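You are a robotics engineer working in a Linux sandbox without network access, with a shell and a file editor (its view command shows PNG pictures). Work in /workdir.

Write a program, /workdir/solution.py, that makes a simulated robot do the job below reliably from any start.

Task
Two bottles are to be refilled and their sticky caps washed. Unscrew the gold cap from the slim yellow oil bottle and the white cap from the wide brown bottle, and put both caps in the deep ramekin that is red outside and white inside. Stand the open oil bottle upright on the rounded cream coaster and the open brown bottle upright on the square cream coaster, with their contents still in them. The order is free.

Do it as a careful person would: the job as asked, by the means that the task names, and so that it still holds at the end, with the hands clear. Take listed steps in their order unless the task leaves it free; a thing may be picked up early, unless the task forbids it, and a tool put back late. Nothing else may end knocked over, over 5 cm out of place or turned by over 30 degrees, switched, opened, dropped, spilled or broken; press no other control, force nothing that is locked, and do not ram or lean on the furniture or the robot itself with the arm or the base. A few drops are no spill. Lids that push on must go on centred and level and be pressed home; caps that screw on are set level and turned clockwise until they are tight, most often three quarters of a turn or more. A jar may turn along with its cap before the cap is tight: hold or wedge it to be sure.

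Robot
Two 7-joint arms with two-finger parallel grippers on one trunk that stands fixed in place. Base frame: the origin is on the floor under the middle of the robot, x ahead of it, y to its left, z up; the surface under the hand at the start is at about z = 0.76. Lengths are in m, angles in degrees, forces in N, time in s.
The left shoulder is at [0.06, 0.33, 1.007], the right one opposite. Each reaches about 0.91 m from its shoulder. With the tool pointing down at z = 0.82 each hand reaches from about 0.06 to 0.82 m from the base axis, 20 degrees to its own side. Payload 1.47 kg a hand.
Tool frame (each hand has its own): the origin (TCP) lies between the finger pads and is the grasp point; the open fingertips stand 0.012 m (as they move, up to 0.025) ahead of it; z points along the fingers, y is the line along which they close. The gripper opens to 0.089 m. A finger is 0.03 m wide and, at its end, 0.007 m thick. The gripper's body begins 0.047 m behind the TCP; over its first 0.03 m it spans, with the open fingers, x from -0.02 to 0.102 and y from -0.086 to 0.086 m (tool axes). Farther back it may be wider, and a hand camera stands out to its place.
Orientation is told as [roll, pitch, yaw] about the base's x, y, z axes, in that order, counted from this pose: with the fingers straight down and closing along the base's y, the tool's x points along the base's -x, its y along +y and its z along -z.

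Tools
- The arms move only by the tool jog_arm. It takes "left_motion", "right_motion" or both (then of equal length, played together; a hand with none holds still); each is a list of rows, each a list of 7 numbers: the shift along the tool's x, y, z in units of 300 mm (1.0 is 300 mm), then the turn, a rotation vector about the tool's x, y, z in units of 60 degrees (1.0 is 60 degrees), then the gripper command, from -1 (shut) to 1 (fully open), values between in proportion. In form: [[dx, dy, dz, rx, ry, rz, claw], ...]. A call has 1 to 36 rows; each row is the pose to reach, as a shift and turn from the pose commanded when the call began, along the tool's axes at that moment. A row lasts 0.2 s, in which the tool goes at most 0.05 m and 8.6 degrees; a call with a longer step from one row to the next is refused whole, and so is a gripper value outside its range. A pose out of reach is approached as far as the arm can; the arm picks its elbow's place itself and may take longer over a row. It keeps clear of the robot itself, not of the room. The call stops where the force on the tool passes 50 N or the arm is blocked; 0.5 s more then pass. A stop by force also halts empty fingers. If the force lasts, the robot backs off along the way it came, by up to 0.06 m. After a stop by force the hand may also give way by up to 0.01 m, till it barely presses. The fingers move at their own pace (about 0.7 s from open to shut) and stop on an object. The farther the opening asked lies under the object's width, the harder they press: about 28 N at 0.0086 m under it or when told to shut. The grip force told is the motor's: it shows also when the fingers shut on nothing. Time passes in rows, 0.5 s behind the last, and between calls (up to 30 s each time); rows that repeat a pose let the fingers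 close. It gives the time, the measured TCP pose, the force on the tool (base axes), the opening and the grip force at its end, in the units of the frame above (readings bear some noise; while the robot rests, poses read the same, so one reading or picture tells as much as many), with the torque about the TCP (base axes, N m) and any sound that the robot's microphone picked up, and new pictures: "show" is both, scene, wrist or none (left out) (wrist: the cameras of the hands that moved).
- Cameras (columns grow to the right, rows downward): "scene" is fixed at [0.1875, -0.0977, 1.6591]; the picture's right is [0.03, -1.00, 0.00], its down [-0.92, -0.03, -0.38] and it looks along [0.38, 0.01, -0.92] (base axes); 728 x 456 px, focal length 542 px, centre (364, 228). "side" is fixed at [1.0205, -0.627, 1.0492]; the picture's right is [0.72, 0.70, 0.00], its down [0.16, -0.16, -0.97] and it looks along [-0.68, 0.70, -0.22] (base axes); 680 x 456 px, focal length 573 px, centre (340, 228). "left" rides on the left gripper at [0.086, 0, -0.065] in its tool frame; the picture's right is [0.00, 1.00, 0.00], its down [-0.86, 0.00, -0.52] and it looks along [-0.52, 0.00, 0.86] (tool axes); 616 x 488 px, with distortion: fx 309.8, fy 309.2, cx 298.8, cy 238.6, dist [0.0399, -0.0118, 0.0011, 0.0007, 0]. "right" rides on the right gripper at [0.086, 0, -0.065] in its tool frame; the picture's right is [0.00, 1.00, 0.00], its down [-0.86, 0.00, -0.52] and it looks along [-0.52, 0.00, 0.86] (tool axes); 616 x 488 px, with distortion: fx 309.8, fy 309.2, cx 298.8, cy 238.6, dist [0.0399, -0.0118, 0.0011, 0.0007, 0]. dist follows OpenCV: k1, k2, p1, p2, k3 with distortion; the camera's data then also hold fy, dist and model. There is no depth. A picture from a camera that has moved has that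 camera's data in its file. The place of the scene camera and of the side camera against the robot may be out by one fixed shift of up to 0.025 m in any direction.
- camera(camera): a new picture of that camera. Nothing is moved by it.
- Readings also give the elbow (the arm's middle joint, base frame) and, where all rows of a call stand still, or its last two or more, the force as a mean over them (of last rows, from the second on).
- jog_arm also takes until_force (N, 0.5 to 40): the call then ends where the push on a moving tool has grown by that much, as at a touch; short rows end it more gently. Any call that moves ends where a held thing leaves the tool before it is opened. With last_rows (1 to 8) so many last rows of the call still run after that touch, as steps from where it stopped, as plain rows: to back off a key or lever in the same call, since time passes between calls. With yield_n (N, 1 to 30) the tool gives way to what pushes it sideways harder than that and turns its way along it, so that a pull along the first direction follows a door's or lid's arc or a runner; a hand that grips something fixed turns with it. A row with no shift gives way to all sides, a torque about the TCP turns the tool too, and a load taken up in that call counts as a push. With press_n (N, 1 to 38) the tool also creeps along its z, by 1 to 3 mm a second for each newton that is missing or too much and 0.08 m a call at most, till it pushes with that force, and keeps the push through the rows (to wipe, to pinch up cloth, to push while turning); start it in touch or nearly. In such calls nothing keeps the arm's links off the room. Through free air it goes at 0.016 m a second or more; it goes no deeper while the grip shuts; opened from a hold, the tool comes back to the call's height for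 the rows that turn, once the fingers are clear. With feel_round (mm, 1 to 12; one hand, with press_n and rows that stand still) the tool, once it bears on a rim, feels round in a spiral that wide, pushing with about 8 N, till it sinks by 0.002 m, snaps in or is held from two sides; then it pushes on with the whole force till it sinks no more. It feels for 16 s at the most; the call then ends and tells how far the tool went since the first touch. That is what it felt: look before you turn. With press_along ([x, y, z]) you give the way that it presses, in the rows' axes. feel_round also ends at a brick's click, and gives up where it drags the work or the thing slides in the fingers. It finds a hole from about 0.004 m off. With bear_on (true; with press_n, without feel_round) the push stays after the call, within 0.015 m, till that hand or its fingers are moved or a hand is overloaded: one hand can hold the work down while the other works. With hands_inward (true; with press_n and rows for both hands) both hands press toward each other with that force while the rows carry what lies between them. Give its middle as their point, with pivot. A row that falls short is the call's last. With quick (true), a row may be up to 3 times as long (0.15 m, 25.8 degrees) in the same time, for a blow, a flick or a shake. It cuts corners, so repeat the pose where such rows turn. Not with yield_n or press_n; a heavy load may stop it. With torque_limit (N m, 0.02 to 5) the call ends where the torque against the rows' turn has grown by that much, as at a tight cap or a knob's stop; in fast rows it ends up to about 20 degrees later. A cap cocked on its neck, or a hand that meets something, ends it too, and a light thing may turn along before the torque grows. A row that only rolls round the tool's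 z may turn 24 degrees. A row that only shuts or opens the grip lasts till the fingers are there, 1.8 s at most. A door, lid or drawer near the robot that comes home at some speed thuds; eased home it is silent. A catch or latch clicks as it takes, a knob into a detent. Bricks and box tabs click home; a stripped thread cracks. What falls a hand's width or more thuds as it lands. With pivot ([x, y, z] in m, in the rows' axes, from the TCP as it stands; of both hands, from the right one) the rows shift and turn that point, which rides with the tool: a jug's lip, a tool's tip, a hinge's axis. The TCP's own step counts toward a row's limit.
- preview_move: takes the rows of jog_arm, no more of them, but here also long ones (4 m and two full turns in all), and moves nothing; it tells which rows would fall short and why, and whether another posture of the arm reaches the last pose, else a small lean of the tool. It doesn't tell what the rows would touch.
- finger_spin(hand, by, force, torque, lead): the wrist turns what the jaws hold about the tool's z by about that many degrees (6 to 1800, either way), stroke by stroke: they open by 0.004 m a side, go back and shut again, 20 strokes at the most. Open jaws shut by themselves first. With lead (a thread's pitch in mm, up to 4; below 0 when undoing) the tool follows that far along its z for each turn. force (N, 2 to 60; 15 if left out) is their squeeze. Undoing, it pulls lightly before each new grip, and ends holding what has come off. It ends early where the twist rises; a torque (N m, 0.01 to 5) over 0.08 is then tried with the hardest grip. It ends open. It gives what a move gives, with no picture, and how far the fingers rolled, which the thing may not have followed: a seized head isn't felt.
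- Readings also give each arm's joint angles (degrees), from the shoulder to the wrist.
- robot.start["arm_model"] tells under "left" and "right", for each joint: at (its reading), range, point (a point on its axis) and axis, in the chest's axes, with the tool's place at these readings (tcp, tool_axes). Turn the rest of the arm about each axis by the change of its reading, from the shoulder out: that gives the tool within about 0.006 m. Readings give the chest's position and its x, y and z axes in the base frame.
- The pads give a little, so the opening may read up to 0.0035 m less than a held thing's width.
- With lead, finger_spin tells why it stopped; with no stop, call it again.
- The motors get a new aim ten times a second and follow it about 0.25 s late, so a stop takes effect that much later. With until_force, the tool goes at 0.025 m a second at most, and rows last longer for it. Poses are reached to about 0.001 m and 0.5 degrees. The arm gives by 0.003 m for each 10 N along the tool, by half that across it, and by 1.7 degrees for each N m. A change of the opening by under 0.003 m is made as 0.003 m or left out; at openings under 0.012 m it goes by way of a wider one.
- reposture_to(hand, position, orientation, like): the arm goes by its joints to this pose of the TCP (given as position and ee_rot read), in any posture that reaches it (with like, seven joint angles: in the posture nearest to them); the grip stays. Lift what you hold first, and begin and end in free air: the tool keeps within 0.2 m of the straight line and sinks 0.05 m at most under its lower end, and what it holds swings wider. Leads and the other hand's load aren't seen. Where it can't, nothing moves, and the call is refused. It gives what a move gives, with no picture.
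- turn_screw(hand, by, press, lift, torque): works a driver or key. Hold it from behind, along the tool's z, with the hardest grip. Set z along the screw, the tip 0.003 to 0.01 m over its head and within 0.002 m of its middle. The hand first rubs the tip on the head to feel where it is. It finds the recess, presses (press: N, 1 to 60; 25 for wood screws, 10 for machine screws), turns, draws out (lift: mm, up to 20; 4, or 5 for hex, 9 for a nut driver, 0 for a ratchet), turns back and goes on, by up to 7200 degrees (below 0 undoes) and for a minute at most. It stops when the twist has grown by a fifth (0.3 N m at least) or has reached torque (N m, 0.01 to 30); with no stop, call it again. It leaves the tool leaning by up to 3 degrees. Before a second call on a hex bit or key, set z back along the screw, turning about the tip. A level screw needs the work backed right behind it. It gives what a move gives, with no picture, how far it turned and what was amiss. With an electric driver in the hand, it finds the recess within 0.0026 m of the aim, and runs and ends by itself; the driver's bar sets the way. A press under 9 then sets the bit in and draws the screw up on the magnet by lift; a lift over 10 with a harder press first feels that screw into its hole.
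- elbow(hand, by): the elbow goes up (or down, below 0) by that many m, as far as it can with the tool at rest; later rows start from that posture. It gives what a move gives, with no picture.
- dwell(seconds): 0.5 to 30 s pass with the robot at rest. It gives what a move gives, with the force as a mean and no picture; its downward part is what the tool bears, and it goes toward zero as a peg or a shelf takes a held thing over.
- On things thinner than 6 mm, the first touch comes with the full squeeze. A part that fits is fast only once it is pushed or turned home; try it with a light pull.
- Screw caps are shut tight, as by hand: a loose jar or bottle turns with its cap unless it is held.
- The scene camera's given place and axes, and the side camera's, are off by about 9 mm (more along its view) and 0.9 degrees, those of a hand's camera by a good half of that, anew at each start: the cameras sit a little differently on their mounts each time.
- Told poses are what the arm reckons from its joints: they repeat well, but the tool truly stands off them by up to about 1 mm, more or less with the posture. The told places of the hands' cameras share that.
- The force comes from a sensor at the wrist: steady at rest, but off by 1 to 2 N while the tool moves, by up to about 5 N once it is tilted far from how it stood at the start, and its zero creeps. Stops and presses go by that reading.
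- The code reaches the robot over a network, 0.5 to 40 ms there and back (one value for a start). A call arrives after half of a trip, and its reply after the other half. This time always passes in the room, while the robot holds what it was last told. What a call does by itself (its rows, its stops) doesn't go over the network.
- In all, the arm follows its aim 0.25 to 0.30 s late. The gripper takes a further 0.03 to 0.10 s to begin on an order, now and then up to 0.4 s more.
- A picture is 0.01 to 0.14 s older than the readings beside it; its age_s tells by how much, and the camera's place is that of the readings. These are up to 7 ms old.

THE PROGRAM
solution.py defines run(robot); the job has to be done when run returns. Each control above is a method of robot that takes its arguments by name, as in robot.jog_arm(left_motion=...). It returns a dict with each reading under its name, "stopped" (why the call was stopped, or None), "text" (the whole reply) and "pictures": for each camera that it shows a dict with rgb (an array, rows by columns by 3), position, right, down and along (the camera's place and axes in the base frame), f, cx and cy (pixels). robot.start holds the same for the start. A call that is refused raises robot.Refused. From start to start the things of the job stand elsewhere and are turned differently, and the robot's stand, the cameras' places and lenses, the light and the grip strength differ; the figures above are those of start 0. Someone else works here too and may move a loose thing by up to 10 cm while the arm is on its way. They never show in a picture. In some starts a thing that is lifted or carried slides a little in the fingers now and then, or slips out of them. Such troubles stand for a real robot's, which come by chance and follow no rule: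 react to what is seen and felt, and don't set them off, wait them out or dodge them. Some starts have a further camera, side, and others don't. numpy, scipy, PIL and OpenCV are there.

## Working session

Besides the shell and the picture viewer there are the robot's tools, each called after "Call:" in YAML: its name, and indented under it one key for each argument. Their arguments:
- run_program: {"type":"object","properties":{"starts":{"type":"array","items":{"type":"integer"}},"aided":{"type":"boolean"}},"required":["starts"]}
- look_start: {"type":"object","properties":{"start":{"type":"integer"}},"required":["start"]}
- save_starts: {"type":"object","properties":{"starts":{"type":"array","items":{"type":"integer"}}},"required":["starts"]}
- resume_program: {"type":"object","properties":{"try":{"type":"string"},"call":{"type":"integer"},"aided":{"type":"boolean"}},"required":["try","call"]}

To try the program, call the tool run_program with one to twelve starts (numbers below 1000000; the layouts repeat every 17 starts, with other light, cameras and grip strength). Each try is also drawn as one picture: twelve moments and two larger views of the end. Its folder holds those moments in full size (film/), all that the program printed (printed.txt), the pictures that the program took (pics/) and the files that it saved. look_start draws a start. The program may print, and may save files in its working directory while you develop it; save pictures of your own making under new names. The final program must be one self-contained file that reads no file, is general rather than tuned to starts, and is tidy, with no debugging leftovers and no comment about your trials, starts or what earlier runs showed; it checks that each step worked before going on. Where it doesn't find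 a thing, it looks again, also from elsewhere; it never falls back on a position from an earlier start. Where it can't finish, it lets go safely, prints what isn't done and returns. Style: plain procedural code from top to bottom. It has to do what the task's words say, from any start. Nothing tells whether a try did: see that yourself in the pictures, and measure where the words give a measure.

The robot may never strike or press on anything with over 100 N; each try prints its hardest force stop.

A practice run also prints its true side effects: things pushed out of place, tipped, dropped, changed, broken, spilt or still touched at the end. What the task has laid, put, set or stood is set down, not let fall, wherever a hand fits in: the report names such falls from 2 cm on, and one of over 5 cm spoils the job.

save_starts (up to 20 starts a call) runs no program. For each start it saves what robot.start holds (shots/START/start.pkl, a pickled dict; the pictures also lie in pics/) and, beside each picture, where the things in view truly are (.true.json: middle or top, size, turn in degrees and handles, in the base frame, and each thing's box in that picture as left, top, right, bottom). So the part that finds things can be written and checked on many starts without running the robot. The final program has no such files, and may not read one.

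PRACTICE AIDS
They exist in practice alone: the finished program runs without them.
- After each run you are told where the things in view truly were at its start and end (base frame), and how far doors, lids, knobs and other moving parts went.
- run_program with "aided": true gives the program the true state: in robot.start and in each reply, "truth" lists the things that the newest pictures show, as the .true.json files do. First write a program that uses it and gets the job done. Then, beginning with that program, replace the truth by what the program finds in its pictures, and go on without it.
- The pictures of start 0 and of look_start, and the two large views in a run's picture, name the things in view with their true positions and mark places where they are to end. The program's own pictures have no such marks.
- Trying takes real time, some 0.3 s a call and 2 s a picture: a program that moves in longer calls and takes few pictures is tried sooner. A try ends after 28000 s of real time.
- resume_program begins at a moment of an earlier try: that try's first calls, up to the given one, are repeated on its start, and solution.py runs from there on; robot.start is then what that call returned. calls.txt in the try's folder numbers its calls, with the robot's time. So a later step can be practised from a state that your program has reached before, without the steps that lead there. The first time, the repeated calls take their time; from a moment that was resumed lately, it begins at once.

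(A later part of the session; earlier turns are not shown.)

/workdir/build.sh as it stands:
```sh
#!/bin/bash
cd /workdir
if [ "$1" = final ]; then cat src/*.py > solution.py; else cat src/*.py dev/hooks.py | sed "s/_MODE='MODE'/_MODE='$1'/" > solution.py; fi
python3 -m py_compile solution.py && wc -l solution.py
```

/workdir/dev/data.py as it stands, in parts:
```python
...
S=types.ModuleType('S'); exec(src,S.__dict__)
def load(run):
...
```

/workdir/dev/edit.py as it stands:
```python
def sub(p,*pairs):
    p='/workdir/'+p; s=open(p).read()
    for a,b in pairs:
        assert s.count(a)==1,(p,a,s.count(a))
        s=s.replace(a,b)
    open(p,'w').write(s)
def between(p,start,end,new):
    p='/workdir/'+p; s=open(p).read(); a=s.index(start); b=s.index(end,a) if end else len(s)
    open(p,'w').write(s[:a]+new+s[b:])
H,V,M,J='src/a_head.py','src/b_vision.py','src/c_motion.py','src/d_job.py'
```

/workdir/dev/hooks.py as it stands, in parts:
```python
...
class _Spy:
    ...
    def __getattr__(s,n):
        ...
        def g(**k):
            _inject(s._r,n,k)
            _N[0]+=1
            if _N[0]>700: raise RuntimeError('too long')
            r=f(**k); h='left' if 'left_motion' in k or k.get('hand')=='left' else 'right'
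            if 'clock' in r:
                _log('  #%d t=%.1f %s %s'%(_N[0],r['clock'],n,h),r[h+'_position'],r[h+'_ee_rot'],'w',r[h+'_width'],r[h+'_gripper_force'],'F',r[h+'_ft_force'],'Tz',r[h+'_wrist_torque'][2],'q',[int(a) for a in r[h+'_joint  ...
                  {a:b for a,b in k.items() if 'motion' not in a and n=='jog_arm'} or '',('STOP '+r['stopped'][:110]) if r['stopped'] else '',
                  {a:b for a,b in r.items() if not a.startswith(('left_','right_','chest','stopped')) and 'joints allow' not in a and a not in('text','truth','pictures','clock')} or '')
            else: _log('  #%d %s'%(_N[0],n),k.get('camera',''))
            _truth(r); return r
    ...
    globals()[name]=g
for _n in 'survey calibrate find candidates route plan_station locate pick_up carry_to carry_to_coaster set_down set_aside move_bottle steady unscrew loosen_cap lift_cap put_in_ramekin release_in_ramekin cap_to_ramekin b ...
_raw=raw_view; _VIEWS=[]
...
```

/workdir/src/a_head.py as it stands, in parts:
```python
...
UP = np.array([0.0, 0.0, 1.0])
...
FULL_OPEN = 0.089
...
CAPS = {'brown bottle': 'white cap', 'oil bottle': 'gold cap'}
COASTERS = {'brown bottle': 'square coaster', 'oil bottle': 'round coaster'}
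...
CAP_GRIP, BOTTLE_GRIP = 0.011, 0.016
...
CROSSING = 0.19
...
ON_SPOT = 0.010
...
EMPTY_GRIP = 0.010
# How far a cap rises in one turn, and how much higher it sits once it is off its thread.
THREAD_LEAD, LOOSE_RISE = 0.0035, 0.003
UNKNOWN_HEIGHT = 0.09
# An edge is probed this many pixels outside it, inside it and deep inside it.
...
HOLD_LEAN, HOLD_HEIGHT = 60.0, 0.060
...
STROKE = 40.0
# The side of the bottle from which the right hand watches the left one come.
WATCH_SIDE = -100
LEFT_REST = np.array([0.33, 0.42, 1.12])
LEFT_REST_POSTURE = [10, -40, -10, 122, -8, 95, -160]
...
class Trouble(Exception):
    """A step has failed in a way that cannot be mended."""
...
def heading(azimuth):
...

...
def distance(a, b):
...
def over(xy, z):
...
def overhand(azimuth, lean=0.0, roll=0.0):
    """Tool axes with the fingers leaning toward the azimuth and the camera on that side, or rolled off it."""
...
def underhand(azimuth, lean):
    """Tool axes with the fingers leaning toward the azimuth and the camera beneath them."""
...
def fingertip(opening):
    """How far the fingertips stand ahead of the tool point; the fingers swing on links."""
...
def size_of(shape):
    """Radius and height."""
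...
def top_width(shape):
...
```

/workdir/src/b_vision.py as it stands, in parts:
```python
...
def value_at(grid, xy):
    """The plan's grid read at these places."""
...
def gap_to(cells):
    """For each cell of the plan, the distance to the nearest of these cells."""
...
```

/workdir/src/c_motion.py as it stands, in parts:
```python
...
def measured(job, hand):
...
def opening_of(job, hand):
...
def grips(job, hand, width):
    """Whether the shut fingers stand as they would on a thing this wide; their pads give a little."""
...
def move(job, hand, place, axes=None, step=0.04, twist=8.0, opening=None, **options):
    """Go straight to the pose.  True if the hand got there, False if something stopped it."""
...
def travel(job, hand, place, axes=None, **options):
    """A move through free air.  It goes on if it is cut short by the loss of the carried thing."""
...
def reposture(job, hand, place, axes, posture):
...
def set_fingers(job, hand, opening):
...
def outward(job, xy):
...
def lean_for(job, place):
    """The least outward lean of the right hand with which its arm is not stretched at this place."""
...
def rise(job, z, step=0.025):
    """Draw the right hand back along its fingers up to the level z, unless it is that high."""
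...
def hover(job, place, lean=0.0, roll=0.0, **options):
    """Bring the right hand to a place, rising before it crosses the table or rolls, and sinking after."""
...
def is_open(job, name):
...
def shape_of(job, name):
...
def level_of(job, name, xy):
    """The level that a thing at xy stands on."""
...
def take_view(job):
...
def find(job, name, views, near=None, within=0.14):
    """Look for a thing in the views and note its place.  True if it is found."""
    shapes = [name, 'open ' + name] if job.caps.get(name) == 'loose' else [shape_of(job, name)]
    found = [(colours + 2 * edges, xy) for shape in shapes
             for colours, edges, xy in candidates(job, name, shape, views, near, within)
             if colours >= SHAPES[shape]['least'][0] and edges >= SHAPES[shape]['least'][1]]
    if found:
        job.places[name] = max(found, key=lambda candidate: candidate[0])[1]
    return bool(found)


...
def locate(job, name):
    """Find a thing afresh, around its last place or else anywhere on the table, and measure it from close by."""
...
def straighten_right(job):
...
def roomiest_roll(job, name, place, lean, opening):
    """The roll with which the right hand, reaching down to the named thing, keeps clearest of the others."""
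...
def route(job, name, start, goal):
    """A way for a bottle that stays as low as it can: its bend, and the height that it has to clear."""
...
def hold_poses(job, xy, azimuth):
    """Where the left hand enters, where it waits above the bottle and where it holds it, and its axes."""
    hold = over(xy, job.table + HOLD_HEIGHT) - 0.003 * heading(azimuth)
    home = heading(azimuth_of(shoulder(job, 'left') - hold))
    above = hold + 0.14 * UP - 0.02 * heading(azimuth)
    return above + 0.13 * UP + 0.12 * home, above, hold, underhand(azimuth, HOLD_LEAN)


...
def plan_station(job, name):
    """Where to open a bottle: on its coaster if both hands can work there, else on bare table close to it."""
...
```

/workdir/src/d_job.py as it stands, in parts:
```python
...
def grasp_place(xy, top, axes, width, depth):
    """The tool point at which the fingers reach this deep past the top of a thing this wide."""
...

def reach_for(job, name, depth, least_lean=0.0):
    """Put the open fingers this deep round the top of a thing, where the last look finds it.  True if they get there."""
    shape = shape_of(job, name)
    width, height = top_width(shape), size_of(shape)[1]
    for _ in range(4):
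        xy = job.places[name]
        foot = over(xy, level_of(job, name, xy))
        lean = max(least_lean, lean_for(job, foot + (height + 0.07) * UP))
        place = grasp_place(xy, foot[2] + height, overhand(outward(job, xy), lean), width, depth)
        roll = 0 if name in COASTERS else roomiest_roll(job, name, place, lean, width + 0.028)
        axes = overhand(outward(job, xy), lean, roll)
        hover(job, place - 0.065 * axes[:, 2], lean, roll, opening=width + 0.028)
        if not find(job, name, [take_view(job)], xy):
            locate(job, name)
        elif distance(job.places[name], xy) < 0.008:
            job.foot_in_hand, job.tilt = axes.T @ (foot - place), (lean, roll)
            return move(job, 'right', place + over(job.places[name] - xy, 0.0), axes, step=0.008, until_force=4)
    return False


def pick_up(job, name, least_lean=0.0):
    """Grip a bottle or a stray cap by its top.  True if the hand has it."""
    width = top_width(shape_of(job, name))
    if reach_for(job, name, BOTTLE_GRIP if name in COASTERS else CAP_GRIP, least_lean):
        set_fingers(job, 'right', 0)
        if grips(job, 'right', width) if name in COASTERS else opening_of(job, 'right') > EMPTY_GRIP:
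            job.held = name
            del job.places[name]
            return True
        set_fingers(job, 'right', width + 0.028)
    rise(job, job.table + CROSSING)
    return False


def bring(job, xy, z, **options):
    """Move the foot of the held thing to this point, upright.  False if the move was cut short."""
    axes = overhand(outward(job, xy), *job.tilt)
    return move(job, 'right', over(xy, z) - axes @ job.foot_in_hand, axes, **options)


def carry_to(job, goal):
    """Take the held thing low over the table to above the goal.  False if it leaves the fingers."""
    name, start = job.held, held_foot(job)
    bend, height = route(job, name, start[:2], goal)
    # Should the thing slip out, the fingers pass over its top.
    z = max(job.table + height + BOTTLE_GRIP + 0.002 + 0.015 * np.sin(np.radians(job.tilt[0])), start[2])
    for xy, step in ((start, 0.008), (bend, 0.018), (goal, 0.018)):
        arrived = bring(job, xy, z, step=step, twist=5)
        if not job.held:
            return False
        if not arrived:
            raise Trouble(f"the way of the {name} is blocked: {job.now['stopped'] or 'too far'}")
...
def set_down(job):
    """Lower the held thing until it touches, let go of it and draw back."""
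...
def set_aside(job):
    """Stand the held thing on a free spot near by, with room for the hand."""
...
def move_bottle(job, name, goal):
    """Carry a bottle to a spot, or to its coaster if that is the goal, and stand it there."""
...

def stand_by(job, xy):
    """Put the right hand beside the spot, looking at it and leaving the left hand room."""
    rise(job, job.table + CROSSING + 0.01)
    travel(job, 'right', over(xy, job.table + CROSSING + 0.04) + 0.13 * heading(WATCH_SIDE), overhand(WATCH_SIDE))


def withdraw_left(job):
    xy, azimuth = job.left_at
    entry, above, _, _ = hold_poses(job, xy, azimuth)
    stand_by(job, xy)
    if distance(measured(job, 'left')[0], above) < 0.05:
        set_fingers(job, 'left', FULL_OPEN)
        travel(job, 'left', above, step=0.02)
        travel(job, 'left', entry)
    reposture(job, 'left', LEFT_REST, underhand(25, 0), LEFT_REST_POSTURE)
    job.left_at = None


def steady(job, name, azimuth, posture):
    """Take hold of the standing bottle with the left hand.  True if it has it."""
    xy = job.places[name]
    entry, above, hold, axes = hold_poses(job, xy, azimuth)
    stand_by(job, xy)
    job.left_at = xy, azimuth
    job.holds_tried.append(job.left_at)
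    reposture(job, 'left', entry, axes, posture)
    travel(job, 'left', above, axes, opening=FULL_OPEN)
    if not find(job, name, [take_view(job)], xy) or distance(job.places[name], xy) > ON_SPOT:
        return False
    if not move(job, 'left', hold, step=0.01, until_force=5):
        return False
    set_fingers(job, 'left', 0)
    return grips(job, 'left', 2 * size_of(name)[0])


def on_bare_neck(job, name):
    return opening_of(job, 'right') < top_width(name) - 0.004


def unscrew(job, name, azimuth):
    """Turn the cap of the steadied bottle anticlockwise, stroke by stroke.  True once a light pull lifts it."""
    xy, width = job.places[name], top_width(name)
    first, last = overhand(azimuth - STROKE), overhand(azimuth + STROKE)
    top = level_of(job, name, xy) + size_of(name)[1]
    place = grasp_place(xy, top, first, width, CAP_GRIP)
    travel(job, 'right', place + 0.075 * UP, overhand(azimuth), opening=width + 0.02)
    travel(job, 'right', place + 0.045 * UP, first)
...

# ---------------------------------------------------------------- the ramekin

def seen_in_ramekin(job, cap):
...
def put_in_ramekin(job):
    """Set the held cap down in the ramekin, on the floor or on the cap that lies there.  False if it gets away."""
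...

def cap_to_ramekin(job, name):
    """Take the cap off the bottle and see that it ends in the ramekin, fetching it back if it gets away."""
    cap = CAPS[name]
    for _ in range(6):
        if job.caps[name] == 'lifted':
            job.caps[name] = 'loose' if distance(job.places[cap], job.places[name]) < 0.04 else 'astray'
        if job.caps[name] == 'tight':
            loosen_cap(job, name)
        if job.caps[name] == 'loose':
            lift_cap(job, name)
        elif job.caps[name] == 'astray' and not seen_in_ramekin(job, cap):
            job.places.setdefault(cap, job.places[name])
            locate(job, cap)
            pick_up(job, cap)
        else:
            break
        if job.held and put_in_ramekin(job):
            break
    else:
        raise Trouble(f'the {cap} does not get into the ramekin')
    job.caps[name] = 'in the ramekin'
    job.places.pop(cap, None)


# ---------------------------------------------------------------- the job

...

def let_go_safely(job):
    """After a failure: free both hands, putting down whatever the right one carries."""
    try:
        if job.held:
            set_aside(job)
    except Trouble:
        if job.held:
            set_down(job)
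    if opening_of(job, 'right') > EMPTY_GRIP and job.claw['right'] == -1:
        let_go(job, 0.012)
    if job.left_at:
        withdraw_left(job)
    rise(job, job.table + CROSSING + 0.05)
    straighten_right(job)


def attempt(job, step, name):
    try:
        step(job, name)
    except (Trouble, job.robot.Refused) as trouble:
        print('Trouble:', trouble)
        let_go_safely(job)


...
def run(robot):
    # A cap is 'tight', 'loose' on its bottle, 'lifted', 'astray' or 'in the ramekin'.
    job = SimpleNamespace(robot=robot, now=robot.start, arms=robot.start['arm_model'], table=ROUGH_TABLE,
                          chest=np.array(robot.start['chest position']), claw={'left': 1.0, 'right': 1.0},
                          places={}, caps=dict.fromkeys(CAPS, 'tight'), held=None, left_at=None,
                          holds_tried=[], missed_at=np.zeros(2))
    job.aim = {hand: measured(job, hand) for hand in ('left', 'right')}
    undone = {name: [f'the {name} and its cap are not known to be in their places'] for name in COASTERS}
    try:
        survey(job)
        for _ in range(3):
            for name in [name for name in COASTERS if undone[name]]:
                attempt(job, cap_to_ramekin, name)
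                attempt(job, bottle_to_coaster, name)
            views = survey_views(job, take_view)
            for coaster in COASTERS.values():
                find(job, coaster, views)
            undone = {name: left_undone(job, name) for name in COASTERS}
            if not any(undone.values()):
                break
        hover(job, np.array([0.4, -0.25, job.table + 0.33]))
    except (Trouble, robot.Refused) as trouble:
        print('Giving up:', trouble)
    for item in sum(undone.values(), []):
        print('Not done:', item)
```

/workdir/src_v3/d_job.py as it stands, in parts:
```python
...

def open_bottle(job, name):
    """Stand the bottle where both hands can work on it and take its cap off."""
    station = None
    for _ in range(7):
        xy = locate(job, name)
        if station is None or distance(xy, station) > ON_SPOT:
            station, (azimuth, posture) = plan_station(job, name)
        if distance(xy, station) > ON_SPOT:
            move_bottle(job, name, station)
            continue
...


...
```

```bash
cd /workdir && python3 - <<'E'
import sys; sys.path.insert(0,'dev')
from edit import *
sub(H,("""# How far a cap rises in one turn, and how much higher it sits once it is off its thread.
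THREAD_LEAD, LOOSE_RISE = 0.0035, 0.003
""","""# How far a cap rises in one turn, and in all.
THREAD_LEAD, THREAD_RISE = 0.0035, 0.004
"""),
("""# The side of the bottle from which the right hand watches the left one come.
WATCH_SIDE = -100
""",""))
sub(M,("""job.caps.get(name) == 'loose' else""","""job.caps.get(name) == 'perhaps on' else"""),
("""    \"\"\"Where the left hand enters, where it waits above the bottle and where it holds it, and its axes.\"\"\"""",
"""    \"\"\"Where the left hand enters, where it waits short of the bottle and where it holds it, and its axes.\"\"\""""),
("""    above = hold + 0.14 * UP - 0.02 * heading(azimuth)
    return above + 0.13 * UP + 0.12 * home, above, hold, underhand(azimuth, HOLD_LEAN)
""","""    above = hold + 0.14 * UP - 0.13 * heading(azimuth)
    return above + 0.13 * UP + 0.06 * home, above, hold, underhand(azimuth, HOLD_LEAN)
"""))
between(J,"def reach_for(job","def bring(",'''def pick_up(job, name, least_lean=0.0):
    """Grip a bottle or a stray cap by its top, where the last look finds it.  True if the hand has it."""
    shape = shape_of(job, name)
    width, height = top_width(shape), size_of(shape)[1]
    for _ in range(4):
        xy = job.places[name]
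        foot = over(xy, level_of(job, name, xy))
        lean = max(least_lean, lean_for(job, foot + (height + 0.07) * UP))
        depth = BOTTLE_GRIP if name in COASTERS else CAP_GRIP
        place = grasp_place(xy, foot[2] + height, overhand(outward(job, xy), lean), width, depth)
        roll = 0 if name in COASTERS else roomiest_roll(job, name, place, lean, width + 0.028)
        axes = overhand(outward(job, xy), lean, roll)
        hover(job, place - 0.065 * axes[:, 2], lean, roll, opening=width + 0.028)
        if not find(job, name, [take_view(job)], xy):
            locate(job, name)
        elif distance(job.places[name], xy) < 0.008:
            break
    else:
        return False
    if move(job, 'right', place + over(job.places[name] - xy, 0.0), axes, step=0.008, until_force=4):
        set_fingers(job, 'right', 0)
        if grips(job, 'right', width) if name in COASTERS else opening_of(job, 'right') > EMPTY_GRIP:
            job.held, job.foot_in_hand, job.tilt = name, axes.T @ (foot - place), (lean, roll)
            del job.places[name]
            return True
        set_fingers(job, 'right', width + 0.028)
    rise(job, job.table + CROSSING)
    return False


''')
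between(J,"def stand_by(","# ---------------------------------------------------------------- the ramekin",'''def withdraw_left(job):
    entry, above, _, _ = hold_poses(job, *job.left_at)
    set_fingers(job, 'left', FULL_OPEN)
    if measured(job, 'left')[0][2] < above[2] + 0.01:
        travel(job, 'left', above, step=0.02)
        travel(job, 'left', entry)
    reposture(job, 'left', LEFT_REST, underhand(25, 0), LEFT_REST_POSTURE)
    job.left_at = None


def steady(job, name, azimuth, posture):
    """Take hold of the standing bottle with the left hand, while the right one watches.  True if it has it."""
    xy = job.places[name]
    entry, above, hold, axes = hold_poses(job, xy, azimuth)
    watch = over(xy, level_of(job, name, xy) + size_of(name)[1] + 0.085)
    rise(job, job.table + CROSSING)
    travel(job, 'right', watch, overhand(azimuth), opening=top_width(name) + 0.02)
    job.left_at = xy, azimuth
    job.holds_tried.append(job.left_at)
    reposture(job, 'left', entry, axes, posture)
    travel(job, 'left', above, axes, opening=FULL_OPEN)
    if not find(job, name, [take_view(job)], xy) or distance(job.places[name], xy) > ON_SPOT:
        return False
    if not move(job, 'left', hold, step=0.01, until_force=5):
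        return False
    set_fingers(job, 'left', 0)
    return grips(job, 'left', 2 * size_of(name)[0])


def unscrew(job, name, azimuth):
    """Turn the cap of the steadied bottle anticlockwise, stroke by stroke, until a light pull lifts it."""
    cap, xy, width = CAPS[name], job.places[name], top_width(name)
    first, last = overhand(azimuth - STROKE), overhand(azimuth + STROKE)
    top = level_of(job, name, xy) + size_of(name)[1]
    place = grasp_place(xy, top, first, width, CAP_GRIP)
    travel(job, 'right', place + 0.045 * UP, first)
    if find(job, name, [take_view(job)], xy, within=0.015):
        place = grasp_place(job.places[name], top, first, width, CAP_GRIP)
    if not move(job, 'right', place, step=0.006, opening=width + 0.012, until_force=4):
        return
    slack, highest = load(job), place[2] + THREAD_RISE
    for _ in range(12):
        set_fingers(job, 'right', 0)
        if grips(job, 'right', top_width('open ' + name)):
            job.caps[name] = 'astray'
            break
        place = over(place, min(place[2] + THREAD_LEAD * 2 * STROKE / 360, highest))
        if not grips(job, 'right', width) or not move(job, 'right', place, last):
            break
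        move(job, 'right', place + 0.005 * UP, step=0.003)
        if load(job) - slack < 1.5 and move(job, 'right', place + 0.025 * UP, step=0.003, until_force=4):
            if grips(job, 'right', width) and grips(job, 'left', 2 * size_of(name)[0]):
                job.caps[name], job.held, job.tilt = 'lifted', cap, (0.0, 0.0)
                job.foot_in_hand = (fingertip(width) - CAP_GRIP + size_of(cap)[1]) * UP
                job.places.pop(cap, None)
                return
            job.caps[name] = 'perhaps on'
        if grips(job, 'right', width):
            move(job, 'right', place, last, step=0.003)
        set_fingers(job, 'right', width + 0.012)
        if job.aim['right'][0][2] > place[2] + 0.002 and not move(job, 'right', place, step=0.003, until_force=4):
            break
        travel(job, 'right', place, first, twist=20)
    set_fingers(job, 'right', width + 0.012)
    rise(job, job.table + CROSSING)


def open_bottle(job, name):
    """Stand the bottle where both hands can work on it and take its cap off."""
    station = None
    for _ in range(7):
        xy = locate(job, name)
        if station is None or distance(xy, station) > ON_SPOT:
            station, (azimuth, posture) = plan_station(job, name)
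        if distance(xy, station) > ON_SPOT:
            move_bottle(job, name, station)
            continue
        if steady(job, name, azimuth, posture):
            unscrew(job, name, azimuth)
        withdraw_left(job)
        if is_open(job, name):
            job.holds_tried.clear()
            return
        station = None
    raise Trouble(f'the {CAPS[name]} does not come off')


''')
between(J,"def cap_to_ramekin(job, name):","# ---------------------------------------------------------------- the job",'''def cap_to_ramekin(job, name):
    """Take the cap off the bottle and see that it ends in the ramekin, fetching it back if it gets away."""
    cap = CAPS[name]
    for _ in range(6):
        if job.caps[name] == 'lifted':
            job.caps[name] = 'perhaps on' if distance(job.places[cap], job.places[name]) < 0.03 else 'astray'
        if not is_open(job, name):
            open_bottle(job, name)
        elif job.caps[name] == 'in the ramekin' or seen_in_ramekin(job, cap):
            break
        else:
            job.places.setdefault(cap, job.places[name])
            locate(job, cap)
            pick_up(job, cap)
        if job.held and put_in_ramekin(job):
            break
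    else:
        raise Trouble(f'the {cap} does not get into the ramekin')
    job.caps[name] = 'in the ramekin'
    job.places.pop(cap, None)


''')
between(J,"def let_go_safely(job):","def attempt(",'''def let_go_safely(job):
    """After a failure: free both hands, putting down whatever the right one carries."""
    if not job.held:
        set_fingers(job, 'right', min(opening_of(job, 'right') + 0.012, FULL_OPEN))
    if job.left_at:
        withdraw_left(job)
    try:
        if job.held:
            set_aside(job)
    except Trouble:
        if job.held:
            set_down(job)
    rise(job, job.table + CROSSING + 0.05)
    straighten_right(job)


''')
sub(J,("""    # A cap is 'tight', 'loose' on its bottle, 'lifted', 'astray' or 'in the ramekin'.
""","""    # A cap is 'on' its bottle, 'lifted', 'perhaps on' again after a slip, 'astray' or 'in the ramekin'.
"""),("dict.fromkeys(CAPS, 'tight')","dict.fromkeys(CAPS, 'on')"))
s=open('dev/hooks.py').read().replace('loosen_cap lift_cap','open_bottle').replace('_N[0]>700','_N[0]>520'); open('dev/hooks.py','w').write(s)
E
./build.sh; ls dev/*.py; cat > dev/plan.py <<'E'
"""offline station plans for the recorded layouts"""
import sys,time; sys.path.insert(0,'dev')
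from data import *
from types import SimpleNamespace
from multiprocessing import Pool
def work(r):
    d=load(r); e=d['views'][0]; e=d['views'][6]
    places={n:foot(e,n)[:2] for n in('ramekin',*S.COASTERS,*S.COASTERS.values())}
    job=SimpleNamespace(places=places,table=d['table'],bare=d['bare'],arms=d['arms'],chest=d['chest'],holds_tried=[],caps={})
    out=[]
    for n in S.COASTERS:
        t=time.time()
        try:
            st,(az,q)=S.plan_station(job,n); c=places[S.COASTERS[n]]
            out.append('%s d=%.2f az=%d in=%.2f ht=%.3f/%.3f (%.0fs)'%(np.round(st,2),S.distance(st,c),az,S.value_at(S.gap_to(~job.bare),st),S.route(job,n,places[n],st)[1],S.route(job,n,st,c)[1],time.time()-t))
        except S.Trouble as x: out.append(str(x))
        places[n]=places[S.COASTERS[n]]
    return '%2d '%(int(r.split('start')[1])%17)+' | '.join(out)
runs={}
for r in sorted(glob.glob('runs/008*')+glob.glob('runs/01*')):
    if glob.glob(r+'/views.pkl'): runs[int(r.split('start')[1])%17]=r
with Pool(2) as p: print(*p.map(work,[runs[k] for k in sorted(runs)],1),sep='\n')
E
time python3 dev/plan.py
```

```text
1347 solution.py
dev/base.py
dev/brief.py
dev/cal.py
dev/caps1.py
dev/data.py
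dev/dataset.py
dev/e1.py
dev/e2.py
dev/e3.py
dev/e4.py
dev/edit.py
dev/ev.py
dev/evs.py
dev/exp1.py
dev/fitdims.py
dev/hooks.py
dev/inram.py
dev/joint.py
dev/mont.py
dev/pm.py
dev/q.py
dev/ram1.py
dev/ram2.py
dev/raw.py
dev/rim.py
dev/scan.py
dev/scan2.py
dev/show.py
dev/slide.py
dev/stats.py
dev/summ.py
dev/t1.py
dev/t2.py
dev/t3.py
dev/t4.py
dev/vis.py
dev/weak.py
 0 [ 0.47 -0.27] d=0.00 az=-40 in=0.14 ht=0.008/0.008 (1s) | [ 0.69 -0.22] d=0.00 az=-66 in=0.19 ht=0.008/0.008 (1s)
 1 [ 0.68 -0.14] d=0.10 az=-2 in=0.15 ht=0.008/0.008 (1s) | [ 0.48 -0.14] d=0.10 az=6 in=0.14 ht=0.008/0.008 (1s)
 2 [ 0.64 -0.32] d=0.10 az=-23 in=0.09 ht=0.090/0.008 (1s) | [ 0.44 -0.34] d=0.00 az=-35 in=0.08 ht=0.008/0.008 (1s)
 3 [ 0.66 -0.2 ] d=0.10 az=-16 in=0.21 ht=0.046/0.008 (1s) | [ 0.68 -0.16] d=0.09 az=-13 in=0.20 ht=0.046/0.008 (1s)
 4 [ 0.57 -0.3 ] d=0.00 az=-75 in=0.06 ht=0.090/0.008 (1s) | [ 0.72 -0.22] d=0.09 az=-54 in=0.14 ht=0.008/0.008 (1s)
 5 [ 0.7  -0.16] d=0.13 az=-82 in=0.10 ht=0.008/0.008 (1s) | [ 0.52 -0.26] d=0.09 az=2 in=0.10 ht=0.008/0.008 (1s)
 6 [ 0.64 -0.28] d=0.11 az=-21 in=0.14 ht=0.046/0.008 (1s) | [ 0.4  -0.28] d=0.10 az=-105 in=0.16 ht=0.008/0.008 (1s)
 7 [ 0.64 -0.28] d=0.10 az=-21 in=0.13 ht=0.008/0.008 (1s) | [ 0.46 -0.35] d=0.00 az=-84 in=0.06 ht=0.008/0.008 (1s)
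 8 [ 0.7  -0.22] d=0.11 az=-15 in=0.16 ht=0.008/0.008 (1s) | [ 0.4 -0.3] d=0.09 az=-76 in=0.11 ht=0.008/0.008 (1s)
 9 [ 0.7  -0.24] d=0.00 az=-17 in=0.17 ht=0.046/0.008 (1s) | [ 0.56 -0.14] d=0.08 az=-88 in=0.15 ht=0.008/0.008 (1s)
10 [ 0.53 -0.36] d=0.00 az=-80 in=0.06 ht=0.008/0.008 (1s) | [ 0.5  -0.26] d=0.09 az=-88 in=0.12 ht=0.008/0.008 (1s)
11 [ 0.56 -0.38] d=0.00 az=-30 in=0.08 ht=0.046/0.008 (1s) | [ 0.48 -0.3 ] d=0.13 az=-101 in=0.14 ht=0.008/0.008 (1s)
12 [ 0.7 -0.2] d=0.10 az=-64 in=0.21 ht=0.008/0.008 (1s) | [ 0.61 -0.3 ] d=0.00 az=-23 in=0.12 ht=0.008/0.008 (1s)
13 [ 0.63 -0.17] d=0.00 az=-16 in=0.19 ht=0.008/0.008 (1s) | [ 0.48 -0.3 ] d=0.00 az=-80 in=0.07 ht=0.017/0.008 (1s)
14 [ 0.67 -0.17] d=0.00 az=5 in=0.09 ht=0.008/0.008 (1s) | [ 0.4  -0.16] d=0.09 az=-80 in=0.15 ht=0.090/0.008 (1s)
15 [ 0.7  -0.26] d=0.11 az=-17 in=0.15 ht=0.046/0.008 (1s) | [ 0.42 -0.32] d=0.09 az=-106 in=0.09 ht=0.008/0.008 (1s)
16 [ 0.64 -0.32] d=0.10 az=-23 in=0.09 ht=0.008/0.008 (1s) | [ 0.48 -0.22] d=0.13 az=-97 in=0.18 ht=0.008/0.008 (1s)
real	0m18.242s
user	0m19.779s
sys	0m13.867s
```

```bash
cd /workdir && ls && wc -l src/* && cat build.sh && cat src/a_head.py && cat dev/hooks.py
```

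```text
__pycache__
build.sh
dev
pics
runs
shots
solution.py
src
src_v1
src_v2
src_v3
start0
view
  165 src/a_head.py
  277 src/b_vision.py
  432 src/c_motion.py
  385 src/d_job.py
 1259 total
#!/bin/bash
cd /workdir
if [ "$1" = final ]; then cat src/*.py > solution.py; else cat src/*.py dev/hooks.py | sed "s/_MODE='MODE'/_MODE='$1'/" > solution.py; fi
python3 -m py_compile solution.py && wc -l solution.py
"""Open two bottles, put their caps in the ramekin and stand them on their coasters.

The right hand looks, carries and unscrews from above.  The left hand steadies
the standing bottle from the side.  Lengths are in m, angles in degrees, and
heights named h are measured from the table.
"""
from itertools import combinations
from types import SimpleNamespace

import cv2
import numpy as np
from scipy import ndimage
from scipy.optimize import least_squares
from scipy.spatial.transform import Rotation

UP = np.array([0.0, 0.0, 1.0])
TOOL_DOWN = np.diag([-1.0, 1.0, -1.0])
FULL_OPEN = 0.089
ROUGH_TABLE = 0.76

# Shapes.  body: (h, radius) of a turned shape; rims: (h, radius) of circles that show all round;
# corners: radii of a coaster's corners; cues: (colour, h, inner radius, outer radius, weight) of
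# flat rings; least: the colour fit and the edge fit from which the shape counts as seen.
BROWN_BODY = [(0.002, 0.0335), (0.070, 0.0335), (0.080, 0.0325), (0.090, 0.029), (0.102, 0.0215)]
OIL_BODY = [(0.002, 0.020), (0.066, 0.020), (0.075, 0.0185), (0.084, 0.0145), (0.092, 0.009)]
BROWN_CUES = [('brown', 0.082, 0.023, 0.032, 1.0), ('brown', 0.082, 0.045, 0.060, -0.7)]
OIL_CUES = [('yellow', 0.076, 0.0, 0.018, 0.8), ('yellow', 0.076, 0.030, 0.045, -0.8)]
COASTER_CUES = [('plain', 0.008, 0.0, 0.030, 1.0), ('plain', 0.008, 0.050, 0.062, -0.8)]
SHAPES = {
    'brown bottle': dict(
        body=BROWN_BODY + [(0.110, 0.0225), (0.129, 0.0225)], rims=[(0.129, 0.0222)], least=(0.45, 0.29),
        cues=BROWN_CUES + [('white', 0.129, 0.0, 0.020, 0.5), ('white', 0.129, 0.030, 0.040, -0.3)]),
    'open brown bottle': dict(
        body=BROWN_BODY + [(0.107, 0.023), (0.108, 0.0192), (0.126, 0.0192)],
        rims=[(0.126, 0.018), (0.107, 0.0235)], least=(0.45, 0.265),
        cues=BROWN_CUES + [('dark', 0.126, 0.0, 0.015, 0.4), ('dark', 0.126, 0.040, 0.050, -0.3)]),
    'oil bottle': dict(
        body=OIL_BODY + [(0.100, 0.012), (0.116, 0.012)], rims=[(0.116, 0.0118)], least=(0.45, 0.22),
        cues=OIL_CUES + [('yellow', 0.104, 0.0, 0.011, 0.3), ('yellow', 0.116, 0.018, 0.028, -0.2)]),
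    'open oil bottle': dict(
        body=OIL_BODY + [(0.096, 0.012), (0.097, 0.009), (0.113, 0.009)],
        rims=[(0.113, 0.008), (0.096, 0.0128)], least=(0.45, 0.22),
        cues=OIL_CUES + [('yellow', 0.095, 0.0, 0.010, 0.2)]),
    'ramekin': dict(
        body=[(0.002, 0.039), (0.034, 0.0425), (0.036, 0.044), (0.046, 0.044)],
        rims=[(0.046, 0.0433)], least=(0.65, 0.22),
        cues=[('red', 0.046, 0.0425, 0.0455, 1.2), ('red', 0.046, 0.024, 0.036, -1.2),
              ('red', 0.046, 0.056, 0.066, -0.4)]),
    'white cap': dict(
        body=[(0.0, 0.0225), (0.019, 0.0225)], rims=[(0.019, 0.0222)], least=(0.4, 0.3),
        cues=[('white', 0.019, 0.0, 0.020, 1.0), ('white', 0.019, 0.028, 0.036, -0.8)]),
    'gold cap': dict(
        body=[(0.0, 0.012), (0.016, 0.012)], rims=[(0.016, 0.0118)], least=(0.42, 0.2),
        cues=[('gold', 0.012, 0.0, 0.011, 1.0), ('gold', 0.012, 0.018, 0.028, -0.8)]),
    'square coaster': dict(corners=[0.006, 0.006, 0.006, 0.006], least=(0.5, 0.4), cues=COASTER_CUES),
    'round coaster': dict(corners=[0.035, 0.016, 0.016, 0.035], least=(0.5, 0.38), cues=COASTER_CUES),
}
COASTER_HALF, COASTER_HEIGHT = 0.035, 0.008
RAMEKIN_FLOOR, RAMEKIN_HEIGHT = 0.0075, 0.046
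CAPS = {'brown bottle': 'white cap', 'oil bottle': 'gold cap'}
COASTERS = {'brown bottle': 'square coaster', 'oil bottle': 'round coaster'}
# How far the fingers reach down past the top of a cap, and of a bottle that they carry.
CAP_GRIP, BOTTLE_GRIP = 0.011, 0.016
# The ramekin tapers: with their tips below this h the fingers cannot open off the white cap.
FINGERS_IN_RAMEKIN = 0.025
# At this h the right hand passes over everything on the table.
CROSSING = 0.19
# A bottle this close to a spot counts as standing on it.
ON_SPOT = 0.010
# Fingers that shut further than this hold nothing.
EMPTY_GRIP = 0.010
# How far a cap rises in one turn, and in all.
THREAD_LEAD, THREAD_RISE = 0.0035, 0.004
UNKNOWN_HEIGHT = 0.09
# An edge is probed this many pixels outside it, inside it and deep inside it.
PROBES = (1.0, -2.0, -5.0)

# The left hand steadies a bottle leaning this far, which leaves its camera just clear of the table.
HOLD_LEAN, HOLD_HEIGHT = 60.0, 0.060
# The right hand swings this far to each side without meeting the left.
STROKE = 40.0
LEFT_REST = np.array([0.33, 0.42, 1.12])
LEFT_REST_POSTURE = [10, -40, -10, 122, -8, 95, -160]
RIGHT_POSTURE = [0, 0, 0, 110, 0, 55, 0]
# Where the right hand looks from to take in the whole table: x, y, h, azimuth, lean.
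SURVEY = [(0.43, -0.30, 0.31, 0, 12), (0.66, -0.30, 0.31, -15, 31), (0.70, -0.08, 0.31, 15, 20),
          (0.58, 0.08, 0.31, 50, 25), (0.40, 0.02, 0.31, 100, 15), (0.53, -0.10, 0.36, 20, 3),
          (0.42, -0.17, 0.31, -50, 25)]

# The plan of the table is a grid over the area that the arms can work in.
CELL = 0.002
PLAN_X, PLAN_Y = np.meshgrid(np.arange(0.16, 1.0, CELL), np.arange(-0.58, 0.44, CELL), indexing='ij')
PLAN = np.stack([PLAN_X, PLAN_Y], -1)


class Trouble(Exception):
    """A step has failed in a way that cannot be mended."""


# ---------------------------------------------------------------- geometry

def turn(axis, angle):
    return Rotation.from_euler(axis, angle, degrees=True).as_matrix()


def heading(azimuth):
    a = np.radians(azimuth)
    return np.stack([np.cos(a), np.sin(a), 0 * a], -1)


def azimuth_of(vector):
    return np.degrees(np.arctan2(vector[1], vector[0]))


def distance(a, b):
    return np.linalg.norm(np.asarray(a)[..., :2] - np.asarray(b)[..., :2], axis=-1)


def over(xy, z):
    xy = np.asarray(xy, float)[..., :2]
    return np.concatenate([xy, np.broadcast_to(np.asarray(z, float)[..., None], xy.shape[:-1] + (1,))], -1)


def overhand(azimuth, lean=0.0, roll=0.0):
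    """Tool axes with the fingers leaning toward the azimuth and the camera on that side, or rolled off it."""
    return turn('z', azimuth) @ turn('y', -lean) @ turn('z', 180 + roll) @ TOOL_DOWN


def underhand(azimuth, lean):
    """Tool axes with the fingers leaning toward the azimuth and the camera beneath them."""
    return turn('z', azimuth) @ turn('y', -lean) @ TOOL_DOWN


def fingertip(opening):
    """How far the fingertips stand ahead of the tool point; the fingers swing on links."""
    return np.sqrt(0.055 ** 2 - (opening / 2 - 0.009) ** 2) - 0.030


def hand_balls(opening):
    """A hand with its camera and wrist as balls (x, y, z, radius) in its tool frame."""
    fingers = ((opening / 2 + 0.005, -0.005, 0.02), (opening / 2 + 0.028, -0.055, 0.02), (0.025, -0.08, 0.035))
    return np.array([(0.088, 0, -0.078, 0.022), (0.055, 0, -0.105, 0.015),
                     (0, 0, -0.13, 0.05), (0, 0, -0.19, 0.045), (0, 0, -0.25, 0.05)]
                    + [(0, side * y, z, radius) for side in (-1, 1) for y, z, radius in fingers])


def size_of(shape):
    """Radius and height."""
    if 'corners' in SHAPES[shape]:
        return COASTER_HALF * np.sqrt(2), COASTER_HEIGHT
    heights, radii = np.array(SHAPES[shape]['body']).T
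    return radii.max(), heights.max()


def top_width(shape):
    return 2 * SHAPES[shape]['body'][-1][1]


def blur(image, sigma):
    return cv2.GaussianBlur(image, (0, 0), sigma)


def ramp(value, none, full):
    return np.clip((value - none) / (full - none), 0, 1)



# ======== development hooks (never part of the final program) ========
import pickle as _pk, time as _tm, traceback as _tb
_SKIP=set(); _LOG=open('log.txt','w'); _TR={}; _N=[0]; _J=[None]
_KEEP={'oil bottle':'oil bottle','vitamin bottle':'brown bottle','ramekin':'ramekin','round clay coaster':'round coaster','square clay coaster':'square coaster'}
def _log(*a): print(*a,file=_LOG,flush=True)
def _truth(r):
    for t in r.get('truth',[]) or []:
        n=_KEEP.get(t['name'])
        if t['name']=='lid': n='white cap' if max(t['size'])>0.035 else 'gold cap'
        if n:
            old=_TR.get(n); _TR[n]=t
            if old and _J[0] is not None and n not in(_J[0].held,CAPS.get(_J[0].held)) and np.linalg.norm(np.subtract(old['centre'],t['centre']))>0.008 and n not in _SKIP: _log('      MOVED',n,old['centre'],'->',t['centre'],'tilt',t['tilt'])
            if old and (np.linalg.norm(np.subtract(old['centre'],t['centre']))>0.0025 or abs(old['tilt']-t['tilt'])>1): _log('      TRUTH',n,old['centre'],'->',t['centre'],'tilt',t['tilt'])
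_MODE='MODE'; _RNG=[None]; _DONE=set()
def _inject(robot,n,k):
    job=_J[0]
    if _RNG[0] is None: _RNG[0]=np.random.default_rng(int(robot.start['pictures']['right']['rgb'].sum()))
    rng=_RNG[0]
    if job is None or n!='jog_arm' or 'round coaster' not in job.places or not hasattr(job,'tabletop') or job.bare is job.tabletop: return
    if 'drop' in _MODE and job.held and job.held not in _DONE:
        cap='cap' in job.held
        if rng.random()<(0.16 if cap else 0.05):
            _DONE.add(job.held); _log('INJECT drop',job.held,np.round(held_foot(job),3))
            _N[0]+=1; robot.jog_arm(right_motion=[[0,0,0,0,0,0,claw(opening_of(job,'right')+0.004)]]*3+[[0,0,0,0,0,0,-1]]*4)
    if 'move' in _MODE and rng.random()<0.035 and 'right_motion' in k:
        name=['ramekin',*COASTERS,*COASTERS.values()][rng.integers(5)]
        if name in _DONE or name not in job.places or name==job.held or (job.left_at and name in COASTERS): return
        xy=job.places[name]
        if distance(job.aim['right'][0],xy)<0.08 or any(o!=name and distance(p,xy)<0.03 for o,p in job.places.items()): return
        spots=free_spots(job,name); spots=spots[(distance(spots,xy)>0.025)&(distance(spots,xy)<0.1)]
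        if len(spots):
            _DONE.add(name); job.places[name]=spots[rng.integers(len(spots))].copy(); _log('INJECT move',name,np.round(xy,3),np.round(job.places[name],3))
class _Spy:
    def __init__(s,r): s._r=r; s.start=r.start; s.Refused=r.Refused; _truth(r.start)
    def __getattr__(s,n):
        f=getattr(s._r,n)
        def g(**k):
            _inject(s._r,n,k)
            _N[0]+=1
            if _N[0]>520: raise RuntimeError('too long')
            r=f(**k); h='left' if 'left_motion' in k or k.get('hand')=='left' else 'right'
            if 'clock' in r:
                _log('  #%d t=%.1f %s %s'%(_N[0],r['clock'],n,h),r[h+'_position'],r[h+'_ee_rot'],'w',r[h+'_width'],r[h+'_gripper_force'],'F',r[h+'_ft_force'],'Tz',r[h+'_wrist_torque'][2],'q',[int(a) for a in r[h+'_joint angles']],
                  {a:b for a,b in k.items() if 'motion' not in a and n=='jog_arm'} or '',('STOP '+r['stopped'][:110]) if r['stopped'] else '',
                  {a:b for a,b in r.items() if not a.startswith(('left_','right_','chest','stopped')) and 'joints allow' not in a and a not in('text','truth','pictures','clock')} or '')
            else: _log('  #%d %s'%(_N[0],n),k.get('camera',''))
            _truth(r); return r
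        return g
def _fmt(x):
    if isinstance(x,np.ndarray): return str(np.round(x,4).tolist()) if x.size<8 else '..'
    if isinstance(x,(tuple,list)): return '('+', '.join(_fmt(a) for a in x)+')' if len(x)<8 else '..'
    if isinstance(x,(dict,SimpleNamespace)): return '.'
    if isinstance(x,(float,np.floating)): return '%.4g'%x
    return str(x)
def _wrap(name):
    f=globals().get(name)
    if not f: return
    def g(*a,**k):
        if a and isinstance(a[0],SimpleNamespace): _J[0]=a[0]
        if name not in('find','candidates','route','calibrate'): _log('>',name,*[_fmt(x) for x in a[1:]])
        if name=='lift_cap': _log('    caps',a[0].caps)
        if name=='unscrew': _SKIP.add(CAPS[a[1]])
        r=f(*a,**k)
        _SKIP.clear() if name=='unscrew' else 0
        if name=='find':
            t=_TR.get(a[1]); e='' if not(r and t) else 'err %s'%np.round(1000*(a[0].places[a[1]]-t['centre'][:2]),1)
            _log('    find',a[1],len(a[2]),r,_fmt(a[0].places.get(a[1])),e)
        elif name=='candidates': _log('    cand',a[1],' | '.join('%.2f %.2f %s'%(c[0],c[1],np.round(c[2],3)) for c in r))
        elif name=='route': _log('    route',_fmt(a[2]),_fmt(r),_fmt(a[3]))
        else: _log('<',name,_fmt(r))
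        return r
    globals()[name]=g
for _n in 'survey calibrate find candidates route plan_station locate pick_up carry_to carry_to_coaster set_down set_aside move_bottle steady unscrew open_bottle put_in_ramekin release_in_ramekin cap_to_ramekin bottle_to_coaster seen_in_ramekin roomiest_roll left_undone let_go_safely stand_up open_side shows_rim'.split(): _wrap(_n)
_raw=raw_view; _VIEWS=[]
def raw_view(job):
    v=_raw(job)
    _VIEWS.append(dict(n=_N[0],view={k:(x if k not in('rgb','clear') else None) for k,x in v.items()},jpg=cv2.imencode('.png',v['rgb'])[1],pose=measured(job,'right'),width=opening_of(job,'right'),truth=dict(_TR),held=job.held and (shape_of(job,job.held),job.foot_in_hand),opened={n for n in CAPS if is_open(job,n)},caps=dict(job.caps),places=dict(job.places)))
    return v
_run=run
def run(robot):
    t=_tm.time()
    try: _run(_Spy(robot))
    except Exception: _log(_tb.format_exc()); print(_tb.format_exc()[-700:])
    j=_J[0]
    _pk.dump(dict(views=_VIEWS,**{k:getattr(j,k,None) for k in('mount','table','reference','bare','tabletop','places','arms','chest')}),open('views.pkl','wb'))
    _log('real time',_tm.time()-t,'cpu',_tm.process_time())
```

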